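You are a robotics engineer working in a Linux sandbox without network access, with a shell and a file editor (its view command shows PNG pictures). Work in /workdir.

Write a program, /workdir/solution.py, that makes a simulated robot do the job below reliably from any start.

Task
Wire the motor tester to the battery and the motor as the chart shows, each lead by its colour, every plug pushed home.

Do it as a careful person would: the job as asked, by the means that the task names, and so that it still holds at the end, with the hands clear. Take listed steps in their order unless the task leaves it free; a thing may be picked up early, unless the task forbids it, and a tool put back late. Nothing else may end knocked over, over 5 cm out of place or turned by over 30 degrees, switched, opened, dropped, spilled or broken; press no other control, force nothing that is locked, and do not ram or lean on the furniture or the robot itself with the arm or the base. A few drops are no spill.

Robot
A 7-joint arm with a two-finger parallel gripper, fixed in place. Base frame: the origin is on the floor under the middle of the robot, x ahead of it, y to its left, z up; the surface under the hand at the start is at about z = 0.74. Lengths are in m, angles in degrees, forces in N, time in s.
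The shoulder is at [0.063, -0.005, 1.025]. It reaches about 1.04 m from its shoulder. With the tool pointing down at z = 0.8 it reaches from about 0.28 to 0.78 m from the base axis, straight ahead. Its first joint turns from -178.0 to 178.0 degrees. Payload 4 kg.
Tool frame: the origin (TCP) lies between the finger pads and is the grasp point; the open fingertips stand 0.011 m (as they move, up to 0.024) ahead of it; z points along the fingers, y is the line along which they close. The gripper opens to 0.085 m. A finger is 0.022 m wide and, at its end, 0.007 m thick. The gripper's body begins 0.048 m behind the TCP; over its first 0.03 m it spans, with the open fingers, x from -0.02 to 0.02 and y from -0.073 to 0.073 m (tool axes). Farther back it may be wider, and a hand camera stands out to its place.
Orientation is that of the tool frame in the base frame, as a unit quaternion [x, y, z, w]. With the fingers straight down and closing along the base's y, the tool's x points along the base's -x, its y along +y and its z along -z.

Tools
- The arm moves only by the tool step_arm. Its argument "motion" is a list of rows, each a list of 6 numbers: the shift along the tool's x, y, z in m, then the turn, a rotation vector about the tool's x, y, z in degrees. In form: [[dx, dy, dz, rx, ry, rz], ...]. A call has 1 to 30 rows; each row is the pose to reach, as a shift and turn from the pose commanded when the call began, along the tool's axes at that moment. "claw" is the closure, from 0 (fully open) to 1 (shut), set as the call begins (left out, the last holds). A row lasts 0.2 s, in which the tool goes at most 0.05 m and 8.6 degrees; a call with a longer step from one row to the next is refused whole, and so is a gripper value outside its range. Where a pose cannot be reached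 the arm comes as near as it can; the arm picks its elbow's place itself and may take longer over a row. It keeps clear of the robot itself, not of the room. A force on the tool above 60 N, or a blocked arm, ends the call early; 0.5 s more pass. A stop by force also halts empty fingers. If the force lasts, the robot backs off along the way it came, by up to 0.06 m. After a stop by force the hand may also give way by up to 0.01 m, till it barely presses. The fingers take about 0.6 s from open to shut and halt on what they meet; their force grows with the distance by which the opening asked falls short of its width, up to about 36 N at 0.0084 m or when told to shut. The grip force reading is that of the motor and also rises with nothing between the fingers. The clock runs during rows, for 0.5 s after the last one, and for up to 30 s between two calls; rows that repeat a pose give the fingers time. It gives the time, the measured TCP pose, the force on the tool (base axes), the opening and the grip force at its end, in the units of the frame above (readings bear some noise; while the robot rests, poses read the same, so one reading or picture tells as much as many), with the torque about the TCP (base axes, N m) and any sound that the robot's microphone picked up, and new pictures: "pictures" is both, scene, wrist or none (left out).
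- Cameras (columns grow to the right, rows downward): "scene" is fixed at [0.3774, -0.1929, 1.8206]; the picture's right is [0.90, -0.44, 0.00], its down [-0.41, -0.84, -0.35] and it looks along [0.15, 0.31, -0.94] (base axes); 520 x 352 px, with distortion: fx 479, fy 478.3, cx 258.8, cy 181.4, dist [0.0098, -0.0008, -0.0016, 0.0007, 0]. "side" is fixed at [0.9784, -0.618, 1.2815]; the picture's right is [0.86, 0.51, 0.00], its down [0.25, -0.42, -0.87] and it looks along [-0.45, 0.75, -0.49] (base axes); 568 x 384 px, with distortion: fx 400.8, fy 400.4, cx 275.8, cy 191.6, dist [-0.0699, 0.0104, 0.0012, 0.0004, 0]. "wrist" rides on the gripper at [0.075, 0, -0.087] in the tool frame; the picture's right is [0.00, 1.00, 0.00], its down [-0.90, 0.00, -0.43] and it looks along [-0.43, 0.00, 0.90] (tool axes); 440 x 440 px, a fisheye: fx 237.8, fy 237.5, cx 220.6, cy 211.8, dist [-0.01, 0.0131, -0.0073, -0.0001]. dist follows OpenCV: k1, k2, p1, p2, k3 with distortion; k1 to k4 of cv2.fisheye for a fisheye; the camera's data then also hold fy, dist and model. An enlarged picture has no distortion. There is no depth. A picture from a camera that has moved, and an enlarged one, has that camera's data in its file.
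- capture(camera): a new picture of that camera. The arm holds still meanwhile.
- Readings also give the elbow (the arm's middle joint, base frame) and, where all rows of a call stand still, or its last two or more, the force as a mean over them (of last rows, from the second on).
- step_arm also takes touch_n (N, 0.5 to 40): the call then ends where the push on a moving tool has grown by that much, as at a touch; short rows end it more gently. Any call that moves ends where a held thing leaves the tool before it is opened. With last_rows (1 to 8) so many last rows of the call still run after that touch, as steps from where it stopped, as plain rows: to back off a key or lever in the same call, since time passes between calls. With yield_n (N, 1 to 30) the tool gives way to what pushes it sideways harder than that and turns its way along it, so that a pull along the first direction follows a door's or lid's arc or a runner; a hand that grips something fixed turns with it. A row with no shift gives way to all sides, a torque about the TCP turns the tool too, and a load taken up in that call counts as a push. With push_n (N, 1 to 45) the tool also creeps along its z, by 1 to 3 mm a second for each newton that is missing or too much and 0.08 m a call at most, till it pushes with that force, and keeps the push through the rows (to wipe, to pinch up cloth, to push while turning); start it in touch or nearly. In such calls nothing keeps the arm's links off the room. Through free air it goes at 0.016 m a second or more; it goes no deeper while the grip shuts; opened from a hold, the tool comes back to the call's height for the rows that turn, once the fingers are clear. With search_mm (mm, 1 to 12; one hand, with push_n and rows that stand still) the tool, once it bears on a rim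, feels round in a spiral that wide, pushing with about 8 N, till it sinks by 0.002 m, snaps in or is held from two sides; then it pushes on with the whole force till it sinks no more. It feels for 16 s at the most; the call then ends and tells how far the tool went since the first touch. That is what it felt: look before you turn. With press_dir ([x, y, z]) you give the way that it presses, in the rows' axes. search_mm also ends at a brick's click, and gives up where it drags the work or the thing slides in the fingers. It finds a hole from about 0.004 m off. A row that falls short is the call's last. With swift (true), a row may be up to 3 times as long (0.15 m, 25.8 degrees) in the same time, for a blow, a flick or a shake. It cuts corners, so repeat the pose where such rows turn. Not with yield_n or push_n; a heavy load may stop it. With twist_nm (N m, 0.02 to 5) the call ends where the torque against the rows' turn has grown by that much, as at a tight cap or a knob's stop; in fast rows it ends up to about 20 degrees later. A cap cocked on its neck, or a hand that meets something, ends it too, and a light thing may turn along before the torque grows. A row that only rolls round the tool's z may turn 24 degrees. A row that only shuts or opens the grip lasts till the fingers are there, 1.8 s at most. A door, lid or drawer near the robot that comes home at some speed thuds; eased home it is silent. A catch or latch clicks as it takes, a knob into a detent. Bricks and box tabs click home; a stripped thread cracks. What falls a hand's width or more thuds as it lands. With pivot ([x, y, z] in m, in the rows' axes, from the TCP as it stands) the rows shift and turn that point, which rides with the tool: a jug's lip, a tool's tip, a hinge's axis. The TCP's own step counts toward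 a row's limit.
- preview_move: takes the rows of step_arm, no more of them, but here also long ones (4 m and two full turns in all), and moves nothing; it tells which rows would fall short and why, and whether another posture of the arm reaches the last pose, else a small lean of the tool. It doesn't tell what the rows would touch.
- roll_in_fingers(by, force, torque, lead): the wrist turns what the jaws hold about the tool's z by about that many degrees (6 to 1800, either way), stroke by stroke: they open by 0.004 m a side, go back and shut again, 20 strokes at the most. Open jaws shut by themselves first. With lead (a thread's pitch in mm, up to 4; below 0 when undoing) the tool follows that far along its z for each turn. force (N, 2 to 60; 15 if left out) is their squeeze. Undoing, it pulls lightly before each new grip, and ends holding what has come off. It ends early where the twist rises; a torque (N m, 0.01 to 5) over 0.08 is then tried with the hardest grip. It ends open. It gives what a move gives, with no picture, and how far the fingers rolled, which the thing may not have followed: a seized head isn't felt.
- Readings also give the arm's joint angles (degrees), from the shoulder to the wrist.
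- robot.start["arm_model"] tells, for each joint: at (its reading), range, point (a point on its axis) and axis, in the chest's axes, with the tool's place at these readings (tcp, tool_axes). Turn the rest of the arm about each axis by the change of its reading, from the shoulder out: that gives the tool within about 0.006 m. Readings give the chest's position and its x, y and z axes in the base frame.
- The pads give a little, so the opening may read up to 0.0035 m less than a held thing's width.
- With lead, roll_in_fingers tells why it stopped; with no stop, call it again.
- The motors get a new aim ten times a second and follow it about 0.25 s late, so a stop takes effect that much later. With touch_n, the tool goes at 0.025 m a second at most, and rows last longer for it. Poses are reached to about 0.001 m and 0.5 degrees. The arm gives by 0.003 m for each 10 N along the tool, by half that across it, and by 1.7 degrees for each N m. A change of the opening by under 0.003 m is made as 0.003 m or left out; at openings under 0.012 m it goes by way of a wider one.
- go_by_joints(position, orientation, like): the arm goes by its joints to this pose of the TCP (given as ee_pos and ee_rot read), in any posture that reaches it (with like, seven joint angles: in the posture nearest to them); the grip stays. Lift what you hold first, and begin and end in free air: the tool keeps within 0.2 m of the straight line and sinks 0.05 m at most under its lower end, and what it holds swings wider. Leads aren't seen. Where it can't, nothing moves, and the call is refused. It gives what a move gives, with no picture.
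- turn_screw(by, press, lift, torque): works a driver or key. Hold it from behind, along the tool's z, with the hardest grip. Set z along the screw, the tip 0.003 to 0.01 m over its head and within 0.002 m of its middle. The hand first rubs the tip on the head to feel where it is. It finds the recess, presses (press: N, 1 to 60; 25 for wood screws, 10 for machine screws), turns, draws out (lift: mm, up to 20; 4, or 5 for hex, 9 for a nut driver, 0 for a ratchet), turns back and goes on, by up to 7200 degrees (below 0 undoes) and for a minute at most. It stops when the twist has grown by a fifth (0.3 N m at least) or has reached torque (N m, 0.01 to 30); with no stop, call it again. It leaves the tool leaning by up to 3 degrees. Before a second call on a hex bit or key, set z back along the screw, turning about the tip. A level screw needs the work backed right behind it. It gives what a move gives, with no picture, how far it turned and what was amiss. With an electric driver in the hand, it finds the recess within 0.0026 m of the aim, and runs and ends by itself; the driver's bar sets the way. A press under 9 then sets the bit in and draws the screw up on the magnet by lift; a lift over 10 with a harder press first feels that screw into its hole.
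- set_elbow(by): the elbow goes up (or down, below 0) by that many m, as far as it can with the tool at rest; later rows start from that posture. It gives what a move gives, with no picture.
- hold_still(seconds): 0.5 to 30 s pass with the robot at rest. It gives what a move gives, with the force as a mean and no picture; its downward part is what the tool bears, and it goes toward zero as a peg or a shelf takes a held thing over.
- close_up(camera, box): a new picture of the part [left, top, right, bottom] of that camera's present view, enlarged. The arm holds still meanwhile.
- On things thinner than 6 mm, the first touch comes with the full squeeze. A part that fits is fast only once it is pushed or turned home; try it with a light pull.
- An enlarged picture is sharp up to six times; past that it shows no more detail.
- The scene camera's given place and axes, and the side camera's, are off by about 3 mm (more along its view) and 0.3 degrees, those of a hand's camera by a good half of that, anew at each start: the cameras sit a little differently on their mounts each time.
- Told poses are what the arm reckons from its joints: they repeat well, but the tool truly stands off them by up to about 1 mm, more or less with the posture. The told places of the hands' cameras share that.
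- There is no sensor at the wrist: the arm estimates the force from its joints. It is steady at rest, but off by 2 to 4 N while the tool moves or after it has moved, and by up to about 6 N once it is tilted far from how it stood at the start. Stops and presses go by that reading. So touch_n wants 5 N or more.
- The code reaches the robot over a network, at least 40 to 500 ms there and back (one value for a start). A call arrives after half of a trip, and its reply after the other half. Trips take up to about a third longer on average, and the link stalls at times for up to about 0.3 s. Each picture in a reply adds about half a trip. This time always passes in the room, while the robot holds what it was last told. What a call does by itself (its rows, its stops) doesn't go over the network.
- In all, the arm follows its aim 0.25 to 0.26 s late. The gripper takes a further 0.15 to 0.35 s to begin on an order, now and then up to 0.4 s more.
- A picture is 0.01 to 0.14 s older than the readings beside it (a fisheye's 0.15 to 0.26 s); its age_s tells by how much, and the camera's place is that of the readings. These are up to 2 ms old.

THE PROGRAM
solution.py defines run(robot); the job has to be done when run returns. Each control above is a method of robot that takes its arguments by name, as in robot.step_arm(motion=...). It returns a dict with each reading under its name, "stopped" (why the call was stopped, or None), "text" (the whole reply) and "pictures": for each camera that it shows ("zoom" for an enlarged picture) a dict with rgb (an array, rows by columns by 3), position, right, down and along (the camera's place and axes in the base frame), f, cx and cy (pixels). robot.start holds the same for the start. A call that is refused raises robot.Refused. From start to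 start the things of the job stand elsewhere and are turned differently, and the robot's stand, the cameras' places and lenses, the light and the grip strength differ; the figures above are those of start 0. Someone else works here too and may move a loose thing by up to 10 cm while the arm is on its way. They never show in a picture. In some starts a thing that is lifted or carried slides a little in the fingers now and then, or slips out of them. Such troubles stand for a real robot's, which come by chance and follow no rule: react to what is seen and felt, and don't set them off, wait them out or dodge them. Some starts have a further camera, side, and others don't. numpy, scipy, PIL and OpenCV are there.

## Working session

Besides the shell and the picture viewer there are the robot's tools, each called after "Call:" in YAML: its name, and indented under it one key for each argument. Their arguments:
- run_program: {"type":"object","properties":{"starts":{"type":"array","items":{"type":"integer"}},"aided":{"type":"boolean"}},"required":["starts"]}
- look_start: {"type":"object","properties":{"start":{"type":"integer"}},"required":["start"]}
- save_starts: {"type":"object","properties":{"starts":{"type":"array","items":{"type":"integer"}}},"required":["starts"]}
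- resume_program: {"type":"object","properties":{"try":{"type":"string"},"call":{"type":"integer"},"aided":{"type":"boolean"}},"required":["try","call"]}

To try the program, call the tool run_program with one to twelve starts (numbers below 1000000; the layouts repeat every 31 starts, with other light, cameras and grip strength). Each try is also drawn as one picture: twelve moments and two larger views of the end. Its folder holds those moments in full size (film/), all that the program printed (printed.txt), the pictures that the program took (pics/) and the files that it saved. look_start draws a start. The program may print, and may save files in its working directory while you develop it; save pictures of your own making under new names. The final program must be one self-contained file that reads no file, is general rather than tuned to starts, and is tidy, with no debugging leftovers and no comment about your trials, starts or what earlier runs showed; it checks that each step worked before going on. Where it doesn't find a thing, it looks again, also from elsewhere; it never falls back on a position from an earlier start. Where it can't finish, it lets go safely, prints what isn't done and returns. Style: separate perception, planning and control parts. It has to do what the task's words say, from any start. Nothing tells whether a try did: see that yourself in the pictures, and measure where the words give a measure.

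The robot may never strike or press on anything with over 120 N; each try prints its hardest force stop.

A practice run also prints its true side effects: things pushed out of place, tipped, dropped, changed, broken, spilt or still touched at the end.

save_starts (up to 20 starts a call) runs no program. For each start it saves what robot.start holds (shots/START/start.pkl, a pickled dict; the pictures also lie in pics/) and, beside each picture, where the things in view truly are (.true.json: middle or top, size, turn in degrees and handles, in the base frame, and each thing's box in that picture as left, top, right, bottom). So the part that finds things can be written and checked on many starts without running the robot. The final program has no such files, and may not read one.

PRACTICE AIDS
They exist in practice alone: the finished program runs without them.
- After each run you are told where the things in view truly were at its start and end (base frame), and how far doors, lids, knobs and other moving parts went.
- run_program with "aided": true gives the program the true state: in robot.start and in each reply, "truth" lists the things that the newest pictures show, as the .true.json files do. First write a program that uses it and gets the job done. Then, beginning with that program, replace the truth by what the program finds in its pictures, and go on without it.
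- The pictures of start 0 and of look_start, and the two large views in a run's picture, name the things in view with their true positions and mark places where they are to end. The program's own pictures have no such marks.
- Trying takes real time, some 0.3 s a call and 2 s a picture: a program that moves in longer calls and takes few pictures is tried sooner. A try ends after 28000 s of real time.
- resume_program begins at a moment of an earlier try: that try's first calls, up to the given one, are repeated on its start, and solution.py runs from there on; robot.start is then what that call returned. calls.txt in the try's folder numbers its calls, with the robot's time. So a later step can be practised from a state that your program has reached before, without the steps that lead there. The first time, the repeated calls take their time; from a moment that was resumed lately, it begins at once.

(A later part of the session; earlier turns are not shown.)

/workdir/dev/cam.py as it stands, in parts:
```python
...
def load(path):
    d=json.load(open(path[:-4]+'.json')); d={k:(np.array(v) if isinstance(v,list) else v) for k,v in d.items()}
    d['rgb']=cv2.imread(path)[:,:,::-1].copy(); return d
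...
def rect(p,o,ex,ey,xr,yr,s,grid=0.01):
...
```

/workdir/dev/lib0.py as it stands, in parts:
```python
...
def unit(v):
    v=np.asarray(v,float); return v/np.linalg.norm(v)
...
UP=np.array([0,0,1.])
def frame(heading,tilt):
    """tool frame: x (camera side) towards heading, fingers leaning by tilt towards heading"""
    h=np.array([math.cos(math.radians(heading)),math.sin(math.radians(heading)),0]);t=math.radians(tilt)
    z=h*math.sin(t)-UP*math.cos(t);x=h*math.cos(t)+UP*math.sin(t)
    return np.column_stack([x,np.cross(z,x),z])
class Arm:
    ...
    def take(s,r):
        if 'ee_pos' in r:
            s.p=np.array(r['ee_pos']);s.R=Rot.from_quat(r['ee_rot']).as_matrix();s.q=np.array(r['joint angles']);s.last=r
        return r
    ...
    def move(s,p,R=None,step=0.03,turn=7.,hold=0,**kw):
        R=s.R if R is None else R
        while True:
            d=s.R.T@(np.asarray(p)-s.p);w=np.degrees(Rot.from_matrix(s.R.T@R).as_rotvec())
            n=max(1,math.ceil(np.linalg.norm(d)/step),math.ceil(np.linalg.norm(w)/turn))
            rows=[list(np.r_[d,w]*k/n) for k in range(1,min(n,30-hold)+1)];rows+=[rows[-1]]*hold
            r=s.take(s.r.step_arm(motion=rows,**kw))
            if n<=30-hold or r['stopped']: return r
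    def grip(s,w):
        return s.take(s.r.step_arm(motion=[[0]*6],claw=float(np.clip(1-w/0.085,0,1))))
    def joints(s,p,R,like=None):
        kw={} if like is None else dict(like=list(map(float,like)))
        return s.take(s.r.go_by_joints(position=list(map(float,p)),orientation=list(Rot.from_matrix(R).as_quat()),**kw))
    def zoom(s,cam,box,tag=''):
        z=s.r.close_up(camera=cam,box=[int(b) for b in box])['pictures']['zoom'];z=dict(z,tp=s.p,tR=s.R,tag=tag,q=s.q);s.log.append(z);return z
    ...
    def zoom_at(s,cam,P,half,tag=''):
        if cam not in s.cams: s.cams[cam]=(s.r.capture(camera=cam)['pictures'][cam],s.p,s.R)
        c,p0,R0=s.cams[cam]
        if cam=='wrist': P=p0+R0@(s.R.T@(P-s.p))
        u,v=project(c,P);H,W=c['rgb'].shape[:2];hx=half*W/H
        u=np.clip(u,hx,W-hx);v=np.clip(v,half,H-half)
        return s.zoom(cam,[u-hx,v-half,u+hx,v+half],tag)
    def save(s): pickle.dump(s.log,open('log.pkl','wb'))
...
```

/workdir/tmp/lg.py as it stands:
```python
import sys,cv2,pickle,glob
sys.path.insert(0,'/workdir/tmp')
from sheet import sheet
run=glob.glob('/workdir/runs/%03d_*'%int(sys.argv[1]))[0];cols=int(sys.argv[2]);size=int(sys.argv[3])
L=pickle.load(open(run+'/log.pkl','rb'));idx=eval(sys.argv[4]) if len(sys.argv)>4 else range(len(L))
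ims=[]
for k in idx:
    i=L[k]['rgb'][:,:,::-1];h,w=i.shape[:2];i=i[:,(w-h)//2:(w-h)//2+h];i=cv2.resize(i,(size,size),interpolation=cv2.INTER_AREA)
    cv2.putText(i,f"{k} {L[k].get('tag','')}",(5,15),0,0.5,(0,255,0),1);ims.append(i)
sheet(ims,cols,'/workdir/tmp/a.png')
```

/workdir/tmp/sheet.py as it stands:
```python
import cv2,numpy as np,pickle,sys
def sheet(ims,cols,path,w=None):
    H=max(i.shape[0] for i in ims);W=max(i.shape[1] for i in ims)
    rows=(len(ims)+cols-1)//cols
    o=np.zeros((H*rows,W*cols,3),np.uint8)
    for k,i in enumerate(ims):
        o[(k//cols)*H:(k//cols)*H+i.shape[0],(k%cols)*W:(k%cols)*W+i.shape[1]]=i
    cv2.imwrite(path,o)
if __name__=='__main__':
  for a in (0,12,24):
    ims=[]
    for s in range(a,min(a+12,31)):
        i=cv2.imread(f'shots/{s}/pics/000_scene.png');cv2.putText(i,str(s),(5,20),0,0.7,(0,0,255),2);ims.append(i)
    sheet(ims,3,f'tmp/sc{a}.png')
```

Call:
resume_program:
  try: "runs/005_start0"
  call: 21

```text
start 0: the program ran to its end; ended at 109 s after 54 calls; force stops 0; side effects: mt red lead tester is still touched; picture: runs/008_start0/film.png
truly, at the start (base frame, m): black lead middle [0.402, 0.378, 0.743]; black plug middle [0.297, 0.506, 0.746], turned 66.0 degrees; black plug middle [0.506, 0.25, 0.746], turned 142.0 degrees; red lead middle [0.311, 0.317, 0.743]; red plug middle [0.2, 0.451, 0.746], turned -143.0 degrees; red plug middle [0.426, 0.185, 0.746], turned 46.0 degrees; blue lead middle [0.682, 0.088, 0.743]; blue plug middle [0.55, 0.166, 0.746], turned -128.0 degrees; blue plug middle [0.812, 0.009, 0.746], turned 64.0 degrees; yellow lead middle [0.629, 0.018, 0.743]; yellow plug middle [0.515, 0.119, 0.746], turned -133.0 degrees; yellow plug middle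 [0.744, -0.084, 0.746], turned -131.0 degrees; orange lead middle [0.769, -0.009, 0.743]; orange plug middle [0.676, 0.113, 0.746], turned -109.0 degrees; orange plug middle [0.861, -0.131, 0.746], turned -148.0 degrees; wiring chart middle [0.734, 0.379, 0.873], turned -40.0 degrees
truly, at the end (base frame, m): black lead middle [0.402, 0.378, 0.743]; black plug middle [0.297, 0.506, 0.746], turned 66.0 degrees; black plug middle [0.506, 0.25, 0.746], turned 142.0 degrees; red lead middle [0.357, 0.287, 0.752]; red plug middle [0.232, 0.404, 0.746], turned 44.0 degrees; red plug middle [0.495, 0.276, 0.774], turned 56.0 degrees; blue lead middle [0.682, 0.088, 0.743]; blue plug middle [0.55, 0.166, 0.746], turned -128.0 degrees; blue plug middle [0.812, 0.009, 0.746], turned 64.0 degrees; yellow lead middle [0.629, 0.018, 0.743]; yellow plug middle [0.515, 0.119, 0.746], turned -133.0 degrees; yellow plug middle [0.744, -0.084, 0.746], turned -131.0 degrees; orange lead middle [0.769, -0.009, 0.743]; orange plug middle [0.676, 0.113, 0.746], turned -109.0 degrees; orange plug middle [0.861, -0.131, 0.746], turned -148.0 degrees; wiring chart middle [0.734, 0.379, 0.873], turned -40.0 degrees
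p t 56.7 d 27.9 -0.3 2.5 F -18.0 -1.0 9.2 rot -0.2 -0.7 -0.3 w 0.0116 []
step t 57.9 d 28.1 -0.3 2.5 F -21.8 -1.2 10.4 rot -0.2 -1.0 -0.2 w 0.0116 []
back t 61.0 d 27.9 -0.3 2.3 F -16.2 -1.2 8.5 rot -0.1 -0.8 -0.3 w 0.0116 []
back t 62.2 d 27.8 -0.3 2.1 F -8.7 -0.2 5.3 rot -0.2 -0.3 -0.1 w 0.0116 []
back t 63.4 d 27.5 -0.3 1.9 F -1.1 0.2 1.8 rot -0.1 0.1 -0.2 w 0.0116 []
back t 64.6 d 27.4 -0.2 1.5 F 8.3 0.2 -2.4 rot -0.0 0.6 -0.1 w 0.0116 []
back t 65.8 d 23.9 -0.5 1.2 F 9.5 0.7 -3.5 rot -0.1 0.5 -0.1 w 0.0116 []
back t 67.0 d 15.1 -0.4 1.6 F 0.1 2.3 -0.1 rot -0.2 0.1 -0.1 w 0.0116 ['heard: pop']
back t 68.3 d 12.0 0.0 1.7 F 2.1 0.3 0.0 rot -0.2 0.1 -0.1 w 0.0116 []
back t 69.5 d 7.5 -0.1 1.3 F 2.2 0.5 -0.4 rot -0.1 0.1 -0.1 w 0.0116 []
(0,2) pre t 71.9 d 9.0 -0.2 2.2 F 1.5 1.1 -0.8 rot 0.1 -0.2 0.3 w 0.0116 []
    search t 75.8 d 28.9 -0.0 3.0 F -6.8 1.1 1.3 rot 0.2 -3.2 -0.1 w 0.0116 ['the tool went since the first touch: [0.0081, 0.0082, 0.0012]', 'heard: snap', 'stopped in row 10: it sank and bears again, or is held from two sides; the commanded pose is now the measured one']
    out t 78.9 d 4.2 0.2 3.2 F 1.7 0.9 -1.1 rot 0.2 -3.4 -0.1 w 0.0116 ['heard: pop']
(2,2) pre t 81.3 d 8.9 2.0 1.7 F 1.4 0.4 -0.8 rot 0.2 -0.1 0.1 w 0.0116 []
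    search t 85.5 d 28.8 0.3 2.8 F -6.7 -0.2 1.5 rot 0.8 -3.1 0.2 w 0.0116 ['the tool went since the first touch: [0.0085, 0.0084, 0.0015]', 'heard: snap', 'stopped in row 10: it sank and bears again, or is held from two sides; the commanded pose is now the measured one']
    out t 88.7 d 4.5 0.7 2.3 F 0.8 1.1 -0.2 rot 0.8 -3.1 0.2 w 0.0116 ['heard: pop']
(0,-1) pre t 91.1 d 8.9 -0.3 -0.7 F 0.2 0.5 -0.6 rot 0.1 -0.1 0.2 w 0.0116 []
    search t 96.1 d 29.2 -0.0 3.0 F -8.8 0.5 2.3 rot 0.3 -3.9 -0.0 w 0.0116 ['the tool went since the first touch: [0.0121, 0.0119, 0.0036]', 'heard: snap', 'stopped in row 10: it sank and bears again, or is held from two sides; the commanded pose is now the measured one']
    out t 99.3 d 3.9 0.4 2.7 F 1.0 1.3 0.3 rot 0.3 -3.9 -0.0 w 0.0116 ['heard: pop']
(-2,4) pre t 101.7 d 7.8 -2.3 3.9 F 0.9 1.3 -1.3 rot 0.1 -0.0 -0.1 w 0.0116 []
    search t 106.1 d 29.6 -0.5 2.9 F -7.9 1.5 -0.2 rot -1.0 -4.3 -0.3 w 0.0116 ['the tool went since the first touch: [0.0137, 0.0108, -0.0002]', 'heard: snap', 'stopped in row 10: it sank and bears again, or is held from two sides; the commanded pose is now the measured one']
    out t 109.2 d 4.3 -0.1 2.9 F -0.1 0.2 0.9 rot -1.0 -4.3 -0.3 w 0.0116 ['heard: pop']
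```

```bash
cd /workdir; python3 tmp/lg.py 8 5 300; head -24 runs/008_start0/printed.txt
```

```text
step t 39.7 d 9.5 -0.6 1.5 F 0.1 -0.3 0.4 rot -0.2 0.1 -0.1 w 0.0116 []
step t 40.9 d 11.5 -0.1 1.4 F 0.0 -0.3 0.5 rot -0.1 0.1 -0.1 w 0.0116 []
step t 42.1 d 13.2 -0.5 1.7 F 0.3 1.0 -0.5 rot -0.2 0.1 -0.1 w 0.0116 []
step t 43.3 d 14.8 -0.3 2.0 F -1.7 -0.3 1.2 rot -0.2 0.1 -0.1 w 0.0116 []
step t 44.5 d 15.8 -0.3 2.0 F -4.2 -0.1 3.2 rot -0.2 0.1 -0.1 w 0.0116 []
step t 45.8 d 17.0 -0.2 1.9 F -5.7 0.1 3.5 rot -0.2 -0.0 -0.1 w 0.0116 []
step t 47.0 d 20.9 -0.3 2.1 F -3.2 -0.1 1.7 rot -0.1 0.2 -0.1 w 0.0116 []
step t 48.2 d 21.5 -0.4 2.2 F -5.2 -0.4 3.2 rot -0.1 0.1 -0.1 w 0.0116 []
step t 49.4 d 22.0 -0.2 2.2 F -8.5 -0.0 4.6 rot -0.1 -0.1 -0.2 w 0.0116 []
step t 50.6 d 22.6 -0.1 2.2 F -10.5 -1.2 5.7 rot -0.1 -0.2 -0.1 w 0.0116 []
step t 51.8 d 23.3 -0.4 2.3 F -12.8 -1.1 6.8 rot -0.2 -0.3 -0.1 w 0.0116 []
step t 53.0 d 27.6 -0.2 2.4 F -8.4 -0.9 5.7 rot -0.1 -0.2 -0.1 w 0.0116 ['heard: snap']
step t 54.2 d 27.7 -0.2 2.5 F -12.8 -0.9 7.3 rot -0.3 -0.4 -0.1 w 0.0116 []
step t 55.5 d 27.9 -0.2 2.5 F -15.1 -1.6 8.0 rot -0.1 -0.5 -0.2 w 0.0116 []
step t 56.7 d 27.9 -0.3 2.5 F -18.0 -1.0 9.2 rot -0.2 -0.7 -0.3 w 0.0116 []
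step t 57.9 d 28.1 -0.3 2.5 F -21.8 -1.2 10.4 rot -0.2 -1.0 -0.2 w 0.0116 []
back t 61.0 d 27.9 -0.3 2.3 F -16.2 -1.2 8.5 rot -0.1 -0.8 -0.3 w 0.0116 []
back t 62.2 d 27.8 -0.3 2.1 F -8.7 -0.2 5.3 rot -0.2 -0.3 -0.1 w 0.0116 []
back t 63.4 d 27.5 -0.3 1.9 F -1.1 0.2 1.8 rot -0.1 0.1 -0.2 w 0.0116 []
back t 64.6 d 27.4 -0.2 1.5 F 8.3 0.2 -2.4 rot -0.0 0.6 -0.1 w 0.0116 []
back t 65.8 d 23.9 -0.5 1.2 F 9.5 0.7 -3.5 rot -0.1 0.5 -0.1 w 0.0116 []
back t 67.0 d 15.1 -0.4 1.6 F 0.1 2.3 -0.1 rot -0.2 0.1 -0.1 w 0.0116 ['heard: pop']
back t 68.3 d 12.0 0.0 1.7 F 2.1 0.3 0.0 rot -0.2 0.1 -0.1 w 0.0116 []
back t 69.5 d 7.5 -0.1 1.3 F 2.2 0.5 -0.4 rot -0.1 0.1 -0.1 w 0.0116 []
```

View /workdir/tmp/a.png

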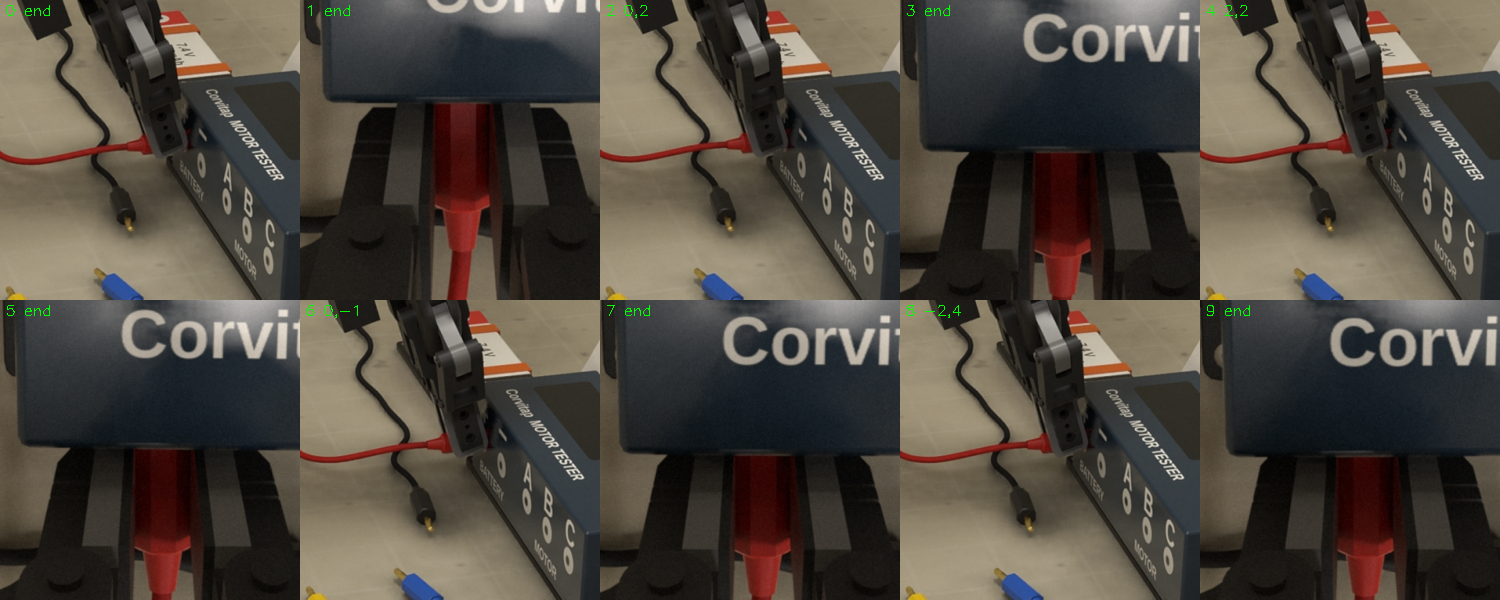

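```bash
cd /workdir
mkdir -p src; cat > src/kin.py <<'E'
class Kinematics:
    """Forward and inverse kinematics of the arm, for batches of postures (degrees)."""

    def __init__(self, start):
        model = start["arm_model"]
        chest = np.array(start["chest position"])
        axes = np.array(start["chest axes"]).T
        self.zero = np.array(model["at"])
        self.low, self.high = np.array(model["range"]).T
        self.points = chest + np.array(model["point"]) @ axes.T
        self.axes = np.array([unit(axes @ a) for a in model["axis"]])
        self.tcp = chest + axes @ model["tcp"]
        self.tool = axes @ np.array(model["tool_axes"]).T
        self.skew = np.array([np.cross(np.eye(3), a) for a in self.axes])

    def forward(self, q):
        """Tool position, tool axes, joint points and joint axes."""
        angle = np.radians(q - self.zero)[:, :, None, None]
        turns = np.eye(3) + np.sin(angle) * self.skew + (1 - np.cos(angle)) * (self.skew @ self.skew)
        R, t = np.tile(np.eye(3), (len(q), 1, 1)), np.zeros((len(q), 3))
        points, axes = np.zeros((2, len(q), 7, 3))
        for j in range(7):
            points[:, j], axes[:, j] = R @ self.points[j] + t, R @ self.axes[j]
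            R = R @ turns[:, j]
            t = points[:, j] - R @ self.points[j]
        return R @ self.tcp + t, R @ self.tool, points, axes

    def solve(self, q, p, R, rounds):
        """Least-motion steps to the pose; gives the postures and whether they reach it."""
        for k in range(rounds + 1):
            at, tool, points, axes = self.forward(q)
            error = np.hstack([p - at, 0.3 * Rotation.from_matrix(R @ tool.transpose(0, 2, 1)).as_rotvec()])
            if k == rounds:
                return q, np.linalg.norm(error, axis=1) < 0.002
            J = np.concatenate([np.cross(axes, at[:, None] - points), 0.3 * axes], axis=2)
            J *= np.clip(self.margin(q) / 20, 0.15, 1)[:, :, None]
            gram = J.transpose(0, 2, 1) @ J + 1e-4 * np.eye(6)
            step = np.degrees(J @ np.linalg.solve(gram, error[:, :, None]))[:, :, 0]
            step *= np.clip(self.margin(q) / 20, 0.15, 1)
            step /= np.maximum(1, np.abs(step).max(axis=1, keepdims=True) / 25)
            q = np.clip(q + step, self.low, self.high)

    def margin(self, q):
        return np.minimum(q - self.low, self.high - q)

    def postures(self, p, R):
        """Postures that reach the pose, with the elbow and the wrist set in different ways."""
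        azimuth = math.degrees(math.atan2(p[1], p[0] - self.points[0, 0]))
        seeds = np.array([[azimuth + 0.6 * swing, 40, swing, 90, roll, bend, spin]
                          for swing in (0, -35, 35, -70, 70)
                          for roll, bend in ((-0.7 * swing, 60), (math.copysign(180, swing) - 0.7 * swing, -60))
                          for spin in (-120, 0, 120)], float)
        q, reached = self.solve(np.clip(seeds, self.low + 10, self.high - 10), p, R, 25)
        q = q[reached]
        return q[[k for k in range(len(q)) if not (np.abs(q[:k] - q[k]).max(axis=1) < 15).any()]]
E
cat > dev/t_kin.py <<'E'
import sys,pickle,time;sys.path.insert(0,'dev')
from lib0 import *
Rotation=Rot
exec(open('src/kin.py').read())
np.set_printoptions(precision=1,suppress=True,linewidth=150)
K=Kinematics(pickle.load(open('shots/0/start.pkl','rb')))
from scipy.spatial.transform import Slerp
for run in ('004','005'):
    L=pickle.load(open(f'runs/{run}_start0/log.pkl','rb'))
    for a,b in zip(L,L[1:]):
        if np.abs(a['q']-b['q']).max()<1: continue
        q=a['q'][None];sl=Slerp([0,1],Rot.from_matrix([a['tR'],b['tR']]))
        for t in np.linspace(0,1,20): q,ok=K.solve(q,a['tp']+(b['tp']-a['tp'])*t,sl(t).as_matrix(),2)
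        print(b['q'],q[0]-b['q'],ok,1000*(K.forward(b['q'][None])[0][0]-b['tp']))
t=time.time();print(K.postures(np.array([0.23,0.405,0.8]),frame(130,45)),time.time()-t)
E
python3 dev/t_kin.py
```

```text
[-42.4  66.  -88.3  62.4  67.7  99.5  98.9] [  3.   12.4 -25.2   0.2  22.3  16.7  -4.3] [ True] [0.3 0.8 0.3]
[-26.8  65.1 -75.9  65.3  57.8  69.1  10.8] [-0.4  2.2 -4.5  0.   4.4  2.5 -1.7] [ True] [ 0.  -0.4 -0.4]
[-52.4  71.4 -81.5  96.4  67.3  35.1   6.9] [-0.  -0.1  0.1  0.1  0.2 -0.2 -0.4] [ True] [ 0.2 -0.2 -0. ]
[-63.2  83.  -80.  105.4  74.8  18.9  12.1] [-0.1  0.4 -0.5 -0.1  0.4  0.5 -0. ] [ True] [-0.6  0.3 -0.3]
[-16.6  48.  -67.2  94.6  54.3  51.3 -20.2] [-0.9  2.3 -3.5  0.   3.4  2.5 -2.3] [ True] [ 0.5 -0.3  0.9]
[-39.2  52.8 -73.5 127.9 120.8  26.1 -74.5] [ 1.1 -2.9  3.4 -0.1  3.8 -3.6 -4.8] [ True] [-0.1 -0.6  0.1]
[-48.9  83.  -80.8 141.1 152.1  47.6 -76.8] [ 0.4 -2.9  2.6  0.   3.4 -1.7 -4.7] [ True] [-0.3  0.3 -0.4]
[  7.3  56.4 -81.   95.3  73.6  67.5 -56.8] [-0.   0.3 -0.3 -0.   0.3  0.4  0. ] [ True] [0.  0.  0.5]
[   1.2   54.7  -78.6  132.9  120.9   61.6 -106.6] [ 0.3 -0.5  0.7  0.   0.2 -0.4 -0.6] [ True] [-0.3 -0.2  0. ]
[   5.    77.   -84.8  145.   139.9   93.3 -108.9] [  1.9 -13.1  12.6  -0.    2.7 -11.8 -13.2] [ True] [-0.1 -0.   0.3]
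[  31.8   41.9  -15.3  114.9   52.7   38.7 -139.8] [-0.4  0.1 -0.6 -0.1  0.3  0.4 -0.3] [ True] [ 0.1 -0.6  0.1]
[  28.4   32.   -20.4  112.6   43.2   48.3 -128.9] [-0.6  0.2 -1.  -0.   0.7  0.3 -0.6] [ True] [-0.2 -0.4  0.4]
[ -8.6  36.9 -49.4 120.2  60.7  24.9 -39. ] [-0.   0.  -0.  -0.2 -0.2  0.1  0.3] [ True] [-0.8 -0.1 -0.3]
[  1.9  41.4 -36.2 119.6  75.1  17.5 -53.1] [ 0.7 -0.3  0.9  0.  -0.4 -0.6  0.2] [ True] [-0.1 -0.4 -0.2]
[  2.3  44.4 -39.1 114.1  70.4  21.8 -48. ] [-0.1  0.1 -0.1  0.   0.3 -0.  -0.3] [ True] [ 0.1 -0.1  0.6]
[[   2.1   62.7  -54.8  116.4    5.2   18.9   88.5]
 [  20.2   49.   -24.3  117.1  -57.1   32.5  145.9]
 [   9.3   55.2  -41.6  116.6  147.2  -22.3  -55.9]
 [  27.2   46.8  -14.2  117.2  115.6  -39.1  -28.2]
 [  -2.1   70.2  -64.8  116.2   36.9   22.9   58.7]
 [   6.    58.1  -47.2  116.6  -19.    19.9  111.3]
 [   1.5   63.7  -56.3  116.4 -169.7  -19.1  -96.5]
 [  44.8   45.7   10.7  118.1  -75.4   55.1  159.9]
 [  56.6   48.2   27.5  118.4   99.6  -66.9  -17.4]
 [  -6.2   86.8  -82.9  116.1   68.3   41.2   31.6]
 [   0.1   65.9  -59.2  116.3   20.2   19.9   74.3]
 [  -2.8   71.8  -66.9  116.3 -137.9  -24.3 -126.1]
 [  60.    49.5   32.7  118.6  -81.9   70.8  163.4]] 0.01152658462524414
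```

```bash
cd /workdir; cat > dev/e4.py <<'E'
Rotation=Rot
def rep(a,tag):
    known=('clock','ee_','contact_f','mean f','torque','width','grasp_f','joint','elbow','chest')
    print(tag,'t',a.last['clock'],a.p,a.q,a.last['contact_force'],a.last['width'],[l[:90] for l in a.last['text'].split('\n') if not l.startswith(known)])
def plugs(truth,col):
    lead=[t for t in truth if t['name']==col+' lead'][0];out=[]
    for t in truth:
        if t['name']==col+' plug':
            c=np.array(t['centre']);e=min(lead['corners'],key=lambda k:np.linalg.norm(k-c));out.append((c,unit((c-e)*[1,1,0])))
    return out
def run(robot):
    a=Arm(robot);n=np.array([0.706,0.708,0]);R=frame(45.1,20)
    a.move(a.p+UP*0.002+n*0.008,R,hold=1)
    a.take(robot.step_arm(motion=[[0]*6]*10,push_n=20,search_mm=4,press_dir=list(R.T@n),pivot=[0.012,0,0.026]));rep(a,'search');print(Rot.from_matrix(a.R@R.T).as_rotvec(degrees=True))
    a.grip(0.022);rep(a,'open');a.move(a.p+UP*0.12-n*0.02);a.zoom_at('side',np.array([0.45,0.3,0.76]),60,'rel')
    c,d=plugs(robot.capture(camera='scene')['truth'],'red')[0];hd=math.degrees(math.atan2(d[1],d[0]));print(c,hd)
    th=45;R=frame(hd,th);t=math.radians(th)
    corner=np.array([-0.011,0,0.0235]);body=c*[1,1,0]+[0,0,0.7455]-d*0.005
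    p=body-d*0.003-UP*0.0047-R@corner
    a.joints(p+[0,0,0.12],R,[2,62,-55,116,5,19,88]);rep(a,'pre')
    a.grip(0.024)
    a.move(p+[0,0,0.04],R,hold=2);a.zoom_at('wrist',c,50,'pre')
    a.move(p,R,step=0.01,hold=2);a.move(p,R,hold=1);rep(a,'at');a.zoom_at('side',c,32,'at')
    a.grip(0);rep(a,'grip');a.zoom_at('wrist',c,50,'grip')
    tip=a.R.T@(body+d*0.029-a.p);ax=a.R.T@d
    a.move(p+[0,0,0.08]+np.array([0.03,0.0,0]),R,hold=2);rep(a,'lift');a.zoom_at('wrist',a.p+a.R@(tip-ax*0.02),50,'lift')
    S=np.array([0.452,0.4277,0.7705])-0.057*np.array([0.704,-0.710,0])
    R2=frame(180+25,-45)
    a.move(S+UP*0.06-R2@tip-n*0.03,R2,hold=1);rep(a,'over')
    a.move(S+UP*0.02-R2@tip,R2,hold=2);a.zoom_at('wrist',a.p+a.R@(tip-ax*0.01),60,'over');a.zoom_at('side',S,45,'over');a.zoom_at('scene',S,60,'over')
    a.move(S+UP*0.003-R2@tip,R2,hold=1);a.move(S+UP*0.003-R2@tip,R2,hold=2);rep(a,'near');a.zoom_at('wrist',a.p+a.R@(tip-ax*0.01),50,'near')
    a.take(robot.step_arm(motion=[[0]*6]*10,push_n=20,search_mm=4,press_dir=list(ax)));rep(a,'search');print(Rot.from_matrix(a.R@R2.T).as_rotvec(degrees=True))
    a.zoom_at('wrist',a.p+a.R@(tip-ax*0.02),50,'in');a.zoom_at('side',S,32,'in')
    a.grip(0.022);a.move(a.p-a.R[:,2]*0.08);rep(a,'away');a.zoom_at('side',S,70,'away')
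    a.save()
E
cat dev/lib0.py dev/e4.py > solution.py
```

```text
(no output)
```

Call:
resume_program:
  try: "runs/005_start0"
  call: 21
  aided: true

```text
start 0: the program ran to its end; ended at 84 s after 34 calls; force stops 0; side effects: none; picture: runs/009_start0/film.png
truly, at the start (base frame, m): black lead middle [0.402, 0.378, 0.743]; black plug middle [0.297, 0.506, 0.746], turned 66.0 degrees; black plug middle [0.506, 0.25, 0.746], turned 142.0 degrees; red lead middle [0.311, 0.317, 0.743]; red plug middle [0.2, 0.451, 0.746], turned -143.0 degrees; red plug middle [0.426, 0.185, 0.746], turned 46.0 degrees; blue lead middle [0.682, 0.088, 0.743]; blue plug middle [0.55, 0.166, 0.746], turned -128.0 degrees; blue plug middle [0.812, 0.009, 0.746], turned 64.0 degrees; yellow lead middle [0.629, 0.018, 0.743]; yellow plug middle [0.515, 0.119, 0.746], turned -133.0 degrees; yellow plug middle [0.744, -0.084, 0.746], turned -131.0 degrees; orange lead middle [0.769, -0.009, 0.743]; orange plug middle [0.676, 0.113, 0.746], turned -109.0 degrees; orange plug middle [0.861, -0.131, 0.746], turned -148.0 degrees; wiring chart middle [0.734, 0.379, 0.873], turned -40.0 degrees
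truly, at the end (base frame, m): black lead middle [0.402, 0.378, 0.743]; black plug middle [0.297, 0.506, 0.746], turned 66.0 degrees; black plug middle [0.506, 0.25, 0.746], turned 142.0 degrees; red lead middle [0.433, 0.355, 0.798]; red plug middle [0.412, 0.471, 0.78], turned 25.0 degrees; red plug middle [0.512, 0.294, 0.774], turned -35.0 degrees; blue lead middle [0.682, 0.088, 0.743]; blue plug middle [0.55, 0.166, 0.746], turned -128.0 degrees; blue plug middle [0.812, 0.009, 0.746], turned 64.0 degrees; yellow lead middle [0.629, 0.018, 0.743]; yellow plug middle [0.515, 0.119, 0.746], turned -133.0 degrees; yellow plug middle [0.744, -0.084, 0.746], turned -131.0 degrees; orange lead middle [0.769, -0.009, 0.743]; orange plug middle [0.676, 0.113, 0.746], turned -109.0 degrees; orange plug middle [0.861, -0.131, 0.746], turned -148.0 degrees; wiring chart middle [0.734, 0.379, 0.873], turned -40.0 degrees
search t 41.4 [0.5059 0.2878 0.7951] [  2.3  47.8 -42.9 107.4  64.   28.2 -40.6] [0.4, -2.0, 1.1] 0.0116 ['the tool went since the first touch: [0.0074, 0.0079, 0.0005]', 'heard: snap', 'stopped in row 10: it sank and bears again, or is held from two sides; the commanded pose ']
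[-0.79768847  0.84623275 -0.02371741]
open t 42.8 [0.506  0.2878 0.7953] [  2.3  47.8 -42.9 107.4  64.   28.2 -40.6] [1.2, -0.8, 0.9] 0.0224 []
[0.232 0.404 0.746] 128.29016319224303
pre t 52.5 [0.2428 0.3909 0.8849] [ -5.3  53.  -63.2 115.7   1.2  28.9  84.2] [1.1, -0.9, 1.1] 0.0224 []
at t 59.7 [0.2425 0.3909 0.7651] [  0.4  67.  -52.2 117.    9.1  15.7  88.8] [1.9, 0.0, -0.1] 0.0224 []
grip t 61.6 [0.2425 0.3909 0.7651] [  0.4  67.1 -52.2 117.    9.1  15.7  88.8] [2.0, -0.1, 0.0] 0.0116 []
lift t 63.9 [0.2724 0.3907 0.8456] [ -4.7  59.4 -59.9 111.8   5.7  29.6  86.3] [0.9, -1.0, 1.8] 0.0116 []
over t 68.8 [0.3728 0.4388 0.8712] [ 69.2  33.7  -3.2 121.4 105.3  33.9  35.8] [1.2, -1.5, -2.6] 0.0116 []
near t 74.9 [0.3952 0.4604 0.8144] [ 66.3  43.7  -4.5 117.1 115.2  36.1  27. ] [2.7, -0.5, -0.8] 0.0116 []
search t 79.5 [0.3938 0.4619 0.7952] [ 65.8  48.   -6.6 118.8 122.8  43.1  18.3] [3.6, 0.7, -1.4] 0.0116 ['the tool went since the first touch: [-0.0006, -0.0004, -0.0119]', 'heard: snap', 'stopped in row 10: it sank and bears again, or is held from two sides; the commanded pose ']
[ 1.67770374 -2.39598389  0.36158022]
away t 83.2 [0.3397 0.4363 0.8489] [ 71.3  38.1  -8.5 126.  112.5  44.2  22.4] [1.9, -2.0, -1.6] 0.0224 []
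```

```bash
cd /workdir; python3 tmp/lg.py 9 4 380
```

```text
(no output)
```

View /workdir/tmp/a.png

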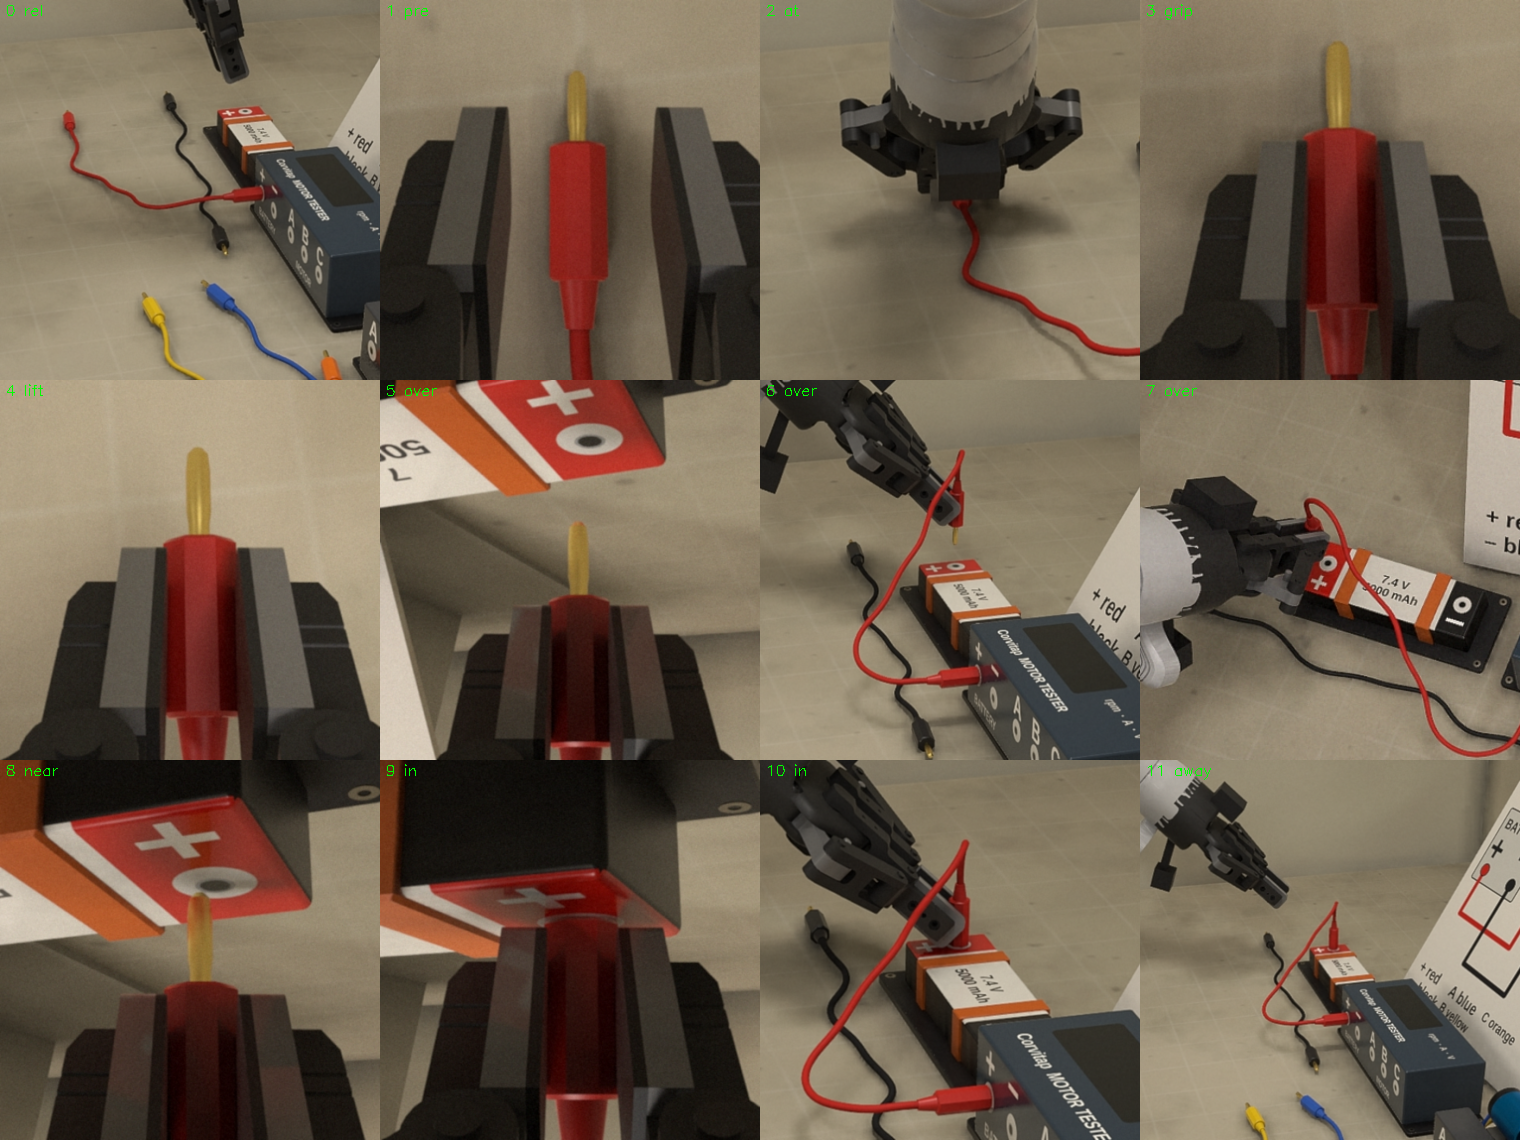

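```bash
cd /workdir
df -h /workdir | tail -1; python3 - <<'E'
import sys;sys.path.insert(0,'dev');sys.path.insert(0,'tmp')
from cam import *
from sheet import sheet
from lib0 import Rot
import pickle
np.set_printoptions(precision=4,suppress=True,linewidth=150)
for s in range(0,31,3):
    d=pickle.load(open(f'shots/{s}/start.pkl','rb'));w=d['pictures']['wrist'];R=Rot.from_quat(d['ee_rot']).as_matrix();c=d['pictures']['scene']
    aim=c['position']+c['along']*(0.74-c['position'][2])/c['along'][2]
    print(s,R.T@(w['position']-d['ee_pos']),R.T@w['along'],w['f'],w['cx'],w['cy'],w['rgb'].shape,w['model'],'aim',aim[:2],d['joint angles'][6])
L=pickle.load(open('runs/005_start0/log.pkl','rb'));M=pickle.load(open('runs/009_start0/log.pkl','rb'))
ims=[]
for p,c in ((L[0],[0.426,0.185,0.7455]),(M[1],[0.232,0.404,0.7455])):
    ex=unit(p['tR'][:,0]*[1,1,0]);ims.append(rect(p,np.array(c),ex,np.cross(UP,ex),(-0.035,0.035),(-0.012,0.012),0.00007,0.002))
sheet(ims,1,'tmp/a.png')
E
```

```text
/dev/vda        252G  1.6G   80G   2% /
0 [ 0.0749 -0.0002 -0.0871] [-0.4303  0.0006  0.9027] 237.8 220.6 211.8 (440, 440, 3) fisheye aim [0.5521 0.1666] 136.0
3 [ 0.0755  0.0002 -0.087 ] [-0.4299 -0.0001  0.9029] 237.8 220.6 211.8 (440, 440, 3) fisheye aim [0.4468 0.6169] 147.9
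6 [ 0.0745  0.0003 -0.0867] [-0.4319 -0.0016  0.9019] 237.8 220.6 211.8 (440, 440, 3) fisheye aim [0.5357 0.3577] 139.9
9 [ 0.0752  0.0002 -0.0868] [-0.4311  0.0014  0.9023] 237.8 220.6 211.8 (440, 440, 3) fisheye aim [0.506  0.3396] 103.0
12 [ 0.0753 -0.0003 -0.087 ] [-0.4292  0.0006  0.9032] 237.8 220.6 211.8 (440, 440, 3) fisheye aim [0.5181 0.302 ] 115.9
15 [ 0.0745 -0.0004 -0.0871] [-0.4298 -0.0012  0.903 ] 237.8 220.6 211.8 (440, 440, 3) fisheye aim [0.4056 0.6635] 141.0
18 [ 0.0753  0.0005 -0.0873] [-0.4298 -0.0008  0.9029] 237.8 220.6 211.8 (440, 440, 3) fisheye aim [0.4838 0.3325] 141.6
21 [ 0.0755 -0.0004 -0.0869] [-0.4306  0.0005  0.9025] 237.8 220.6 211.8 (440, 440, 3) fisheye aim [0.4267 0.341 ] 144.6
24 [ 0.0752 -0.0008 -0.0869] [-0.4326 -0.0007  0.9016] 237.8 220.6 211.8 (440, 440, 3) fisheye aim [0.4715 0.5766] 150.0
27 [ 0.0756 -0.0003 -0.087 ] [-0.4294  0.0004  0.9031] 237.8 220.6 211.8 (440, 440, 3) fisheye aim [0.5339 0.4108] 142.8
30 [ 0.0742 -0.0003 -0.0869] [-0.4292  0.0017  0.9033] 237.8 220.6 211.8 (440, 440, 3) fisheye aim [0.5823 0.7651] 148.5
```

View /workdir/tmp/a.png

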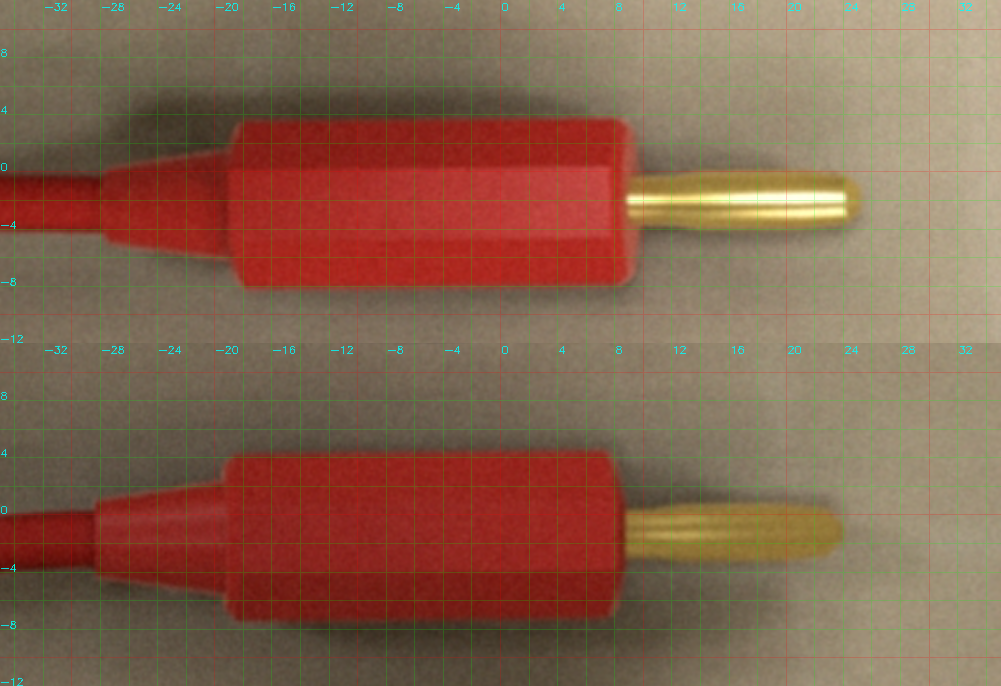

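```bash
cd /workdir; cat > dev/e5.py <<'E'
def run(robot):
    a=Arm(robot)
    for k in range(14):
        d=np.random.uniform(-1,1,3)*(0.03 if k%2 else 0.001)
        a.move(a.p+d)
        p1=a.p.copy();z=a.zoom('wrist',[150,100,250,200]);r=a.take(robot.hold_still(seconds=0.5));z2=a.zoom('wrist',[150,100,250,200])
        f=lambda v:np.round(1000*v,1)
        print(f(a.p-p1),f(z2['position']-z['position']),f(a.R.T@(z2['position']-a.p)),f(a.R.T@z2['along']),f(np.array(r['chest position'])))
    a.save()
E
cat dev/lib0.py dev/e5.py > solution.py
```

```text
(no output)
```

Call:
run_program:
  starts: [0]

```text
start 0: the program ran to its end; ended at 47 s after 56 calls; force stops 0; side effects: none; picture: runs/010_start0/film.png
truly, at the start (base frame, m): black lead middle [0.402, 0.378, 0.743]; black plug middle [0.297, 0.506, 0.746], turned 66.0 degrees; black plug middle [0.506, 0.25, 0.746], turned 142.0 degrees; red lead middle [0.311, 0.317, 0.743]; red plug middle [0.2, 0.451, 0.746], turned -143.0 degrees; red plug middle [0.426, 0.185, 0.746], turned 46.0 degrees; blue lead middle [0.682, 0.088, 0.743]; blue plug middle [0.55, 0.166, 0.746], turned -128.0 degrees; blue plug middle [0.812, 0.009, 0.746], turned 64.0 degrees; yellow lead middle [0.629, 0.018, 0.743]; yellow plug middle [0.515, 0.119, 0.746], turned -133.0 degrees; yellow plug middle [0.744, -0.084, 0.746], turned -131.0 degrees; orange lead middle [0.769, -0.009, 0.743]; orange plug middle [0.676, 0.113, 0.746], turned -109.0 degrees; orange plug middle [0.861, -0.131, 0.746], turned -148.0 degrees; wiring chart middle [0.734, 0.379, 0.873], turned -40.0 degrees
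truly, at the end (base frame, m): black lead middle [0.402, 0.378, 0.743]; black plug middle [0.297, 0.506, 0.746], turned 66.0 degrees; black plug middle [0.506, 0.25, 0.746], turned 142.0 degrees; red lead middle [0.311, 0.317, 0.743]; red plug middle [0.2, 0.451, 0.746], turned -143.0 degrees; red plug middle [0.426, 0.185, 0.746], turned 46.0 degrees; blue lead middle [0.682, 0.088, 0.743]; blue plug middle [0.55, 0.166, 0.746], turned -128.0 degrees; blue plug middle [0.812, 0.009, 0.746], turned 64.0 degrees; yellow lead middle [0.629, 0.018, 0.743]; yellow plug middle [0.515, 0.119, 0.746], turned -133.0 degrees; yellow plug middle [0.744, -0.084, 0.746], turned -131.0 degrees; orange lead middle [0.769, -0.009, 0.743]; orange plug middle [0.676, 0.113, 0.746], turned -109.0 degrees; orange plug middle [0.861, -0.131, 0.746], turned -148.0 degrees; wiring chart middle [0.734, 0.379, 0.873], turned -40.0 degrees
[ 0.   0.  -0.2] [ 0.1 -0.1 -0.1] [ 74.8  -0.2 -86.9] [-4.303e+02  4.000e-01  9.027e+02] [-0.000e+00 -1.000e-01  1.025e+03]
[0.  0.3 0.2] [ 0.   0.1 -0.2] [ 75.1  -0.2 -86.9] [-4.300e+02  6.000e-01  9.029e+02] [-0.000e+00 -1.000e-01  1.025e+03]
[0. 0. 0.] [0. 0. 0.] [ 75.1  -0.2 -86.9] [-4.300e+02  5.000e-01  9.029e+02] [-0.000e+00 -1.000e-01  1.025e+03]
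[ 0.3 -0.3  0.3] [ 0.1 -0.1  0.1] [ 75.   -0.1 -87.1] [-4.302e+02  7.000e-01  9.027e+02] [-0.000e+00 -1.000e-01  1.025e+03]
[-0.1 -0.4  0.2] [0.  0.  0.1] [ 75.   -0.2 -87.3] [-4.302e+02  7.000e-01  9.027e+02] [-0.000e+00 -1.000e-01  1.025e+03]
[-0.1 -0.3  0.4] [0.1 0.  0.1] [ 75.   -0.4 -87.2] [-4.300e+02  6.000e-01  9.028e+02] [-0.000e+00 -1.000e-01  1.025e+03]
[0. 0. 0.] [0. 0. 0.] [ 75.   -0.4 -87.2] [-4.301e+02  6.000e-01  9.028e+02] [-0.000e+00 -1.000e-01  1.025e+03]
[0.2 0.1 0.3] [0.1 0.  0.1] [ 74.7  -0.1 -87. ] [-4.301e+02  5.000e-01  9.027e+02] [-0.000e+00 -1.000e-01  1.025e+03]
[-0.1  0.  -0.1] [ 0.   0.  -0.1] [ 74.7  -0.2 -86.9] [-4.302e+02  5.000e-01  9.028e+02] [-0.000e+00 -1.000e-01  1.025e+03]
[-0.4 -0.2  0.2] [-0.1  0.   0.1] [ 74.9  -0.4 -86.9] [-4.301e+02  3.000e-01  9.028e+02] [-0.000e+00 -1.000e-01  1.025e+03]
[0.  0.1 0.1] [ 0.   0.  -0.1] [ 75.1  -0.3 -87. ] [-4.302e+02  4.000e-01  9.027e+02] [-0.000e+00 -1.000e-01  1.025e+03]
[-0.2 -0.4  0.2] [-0.1 -0.2  0.1] [ 74.9  -0.2 -87. ] [-4.302e+02  4.000e-01  9.027e+02] [-0.000e+00 -1.000e-01  1.025e+03]
[0.  0.1 0. ] [ 0.   0.  -0.1] [ 75.1   0.  -86.9] [-4.301e+02  9.000e-01  9.028e+02] [-0.000e+00 -1.000e-01  1.025e+03]
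[-0.1 -0.3  0.3] [ 0.  -0.2  0.1] [ 75.1  -0.5 -86.7] [-4.302e+02  6.000e-01  9.027e+02] [-0.000e+00 -1.000e-01  1.025e+03]
```

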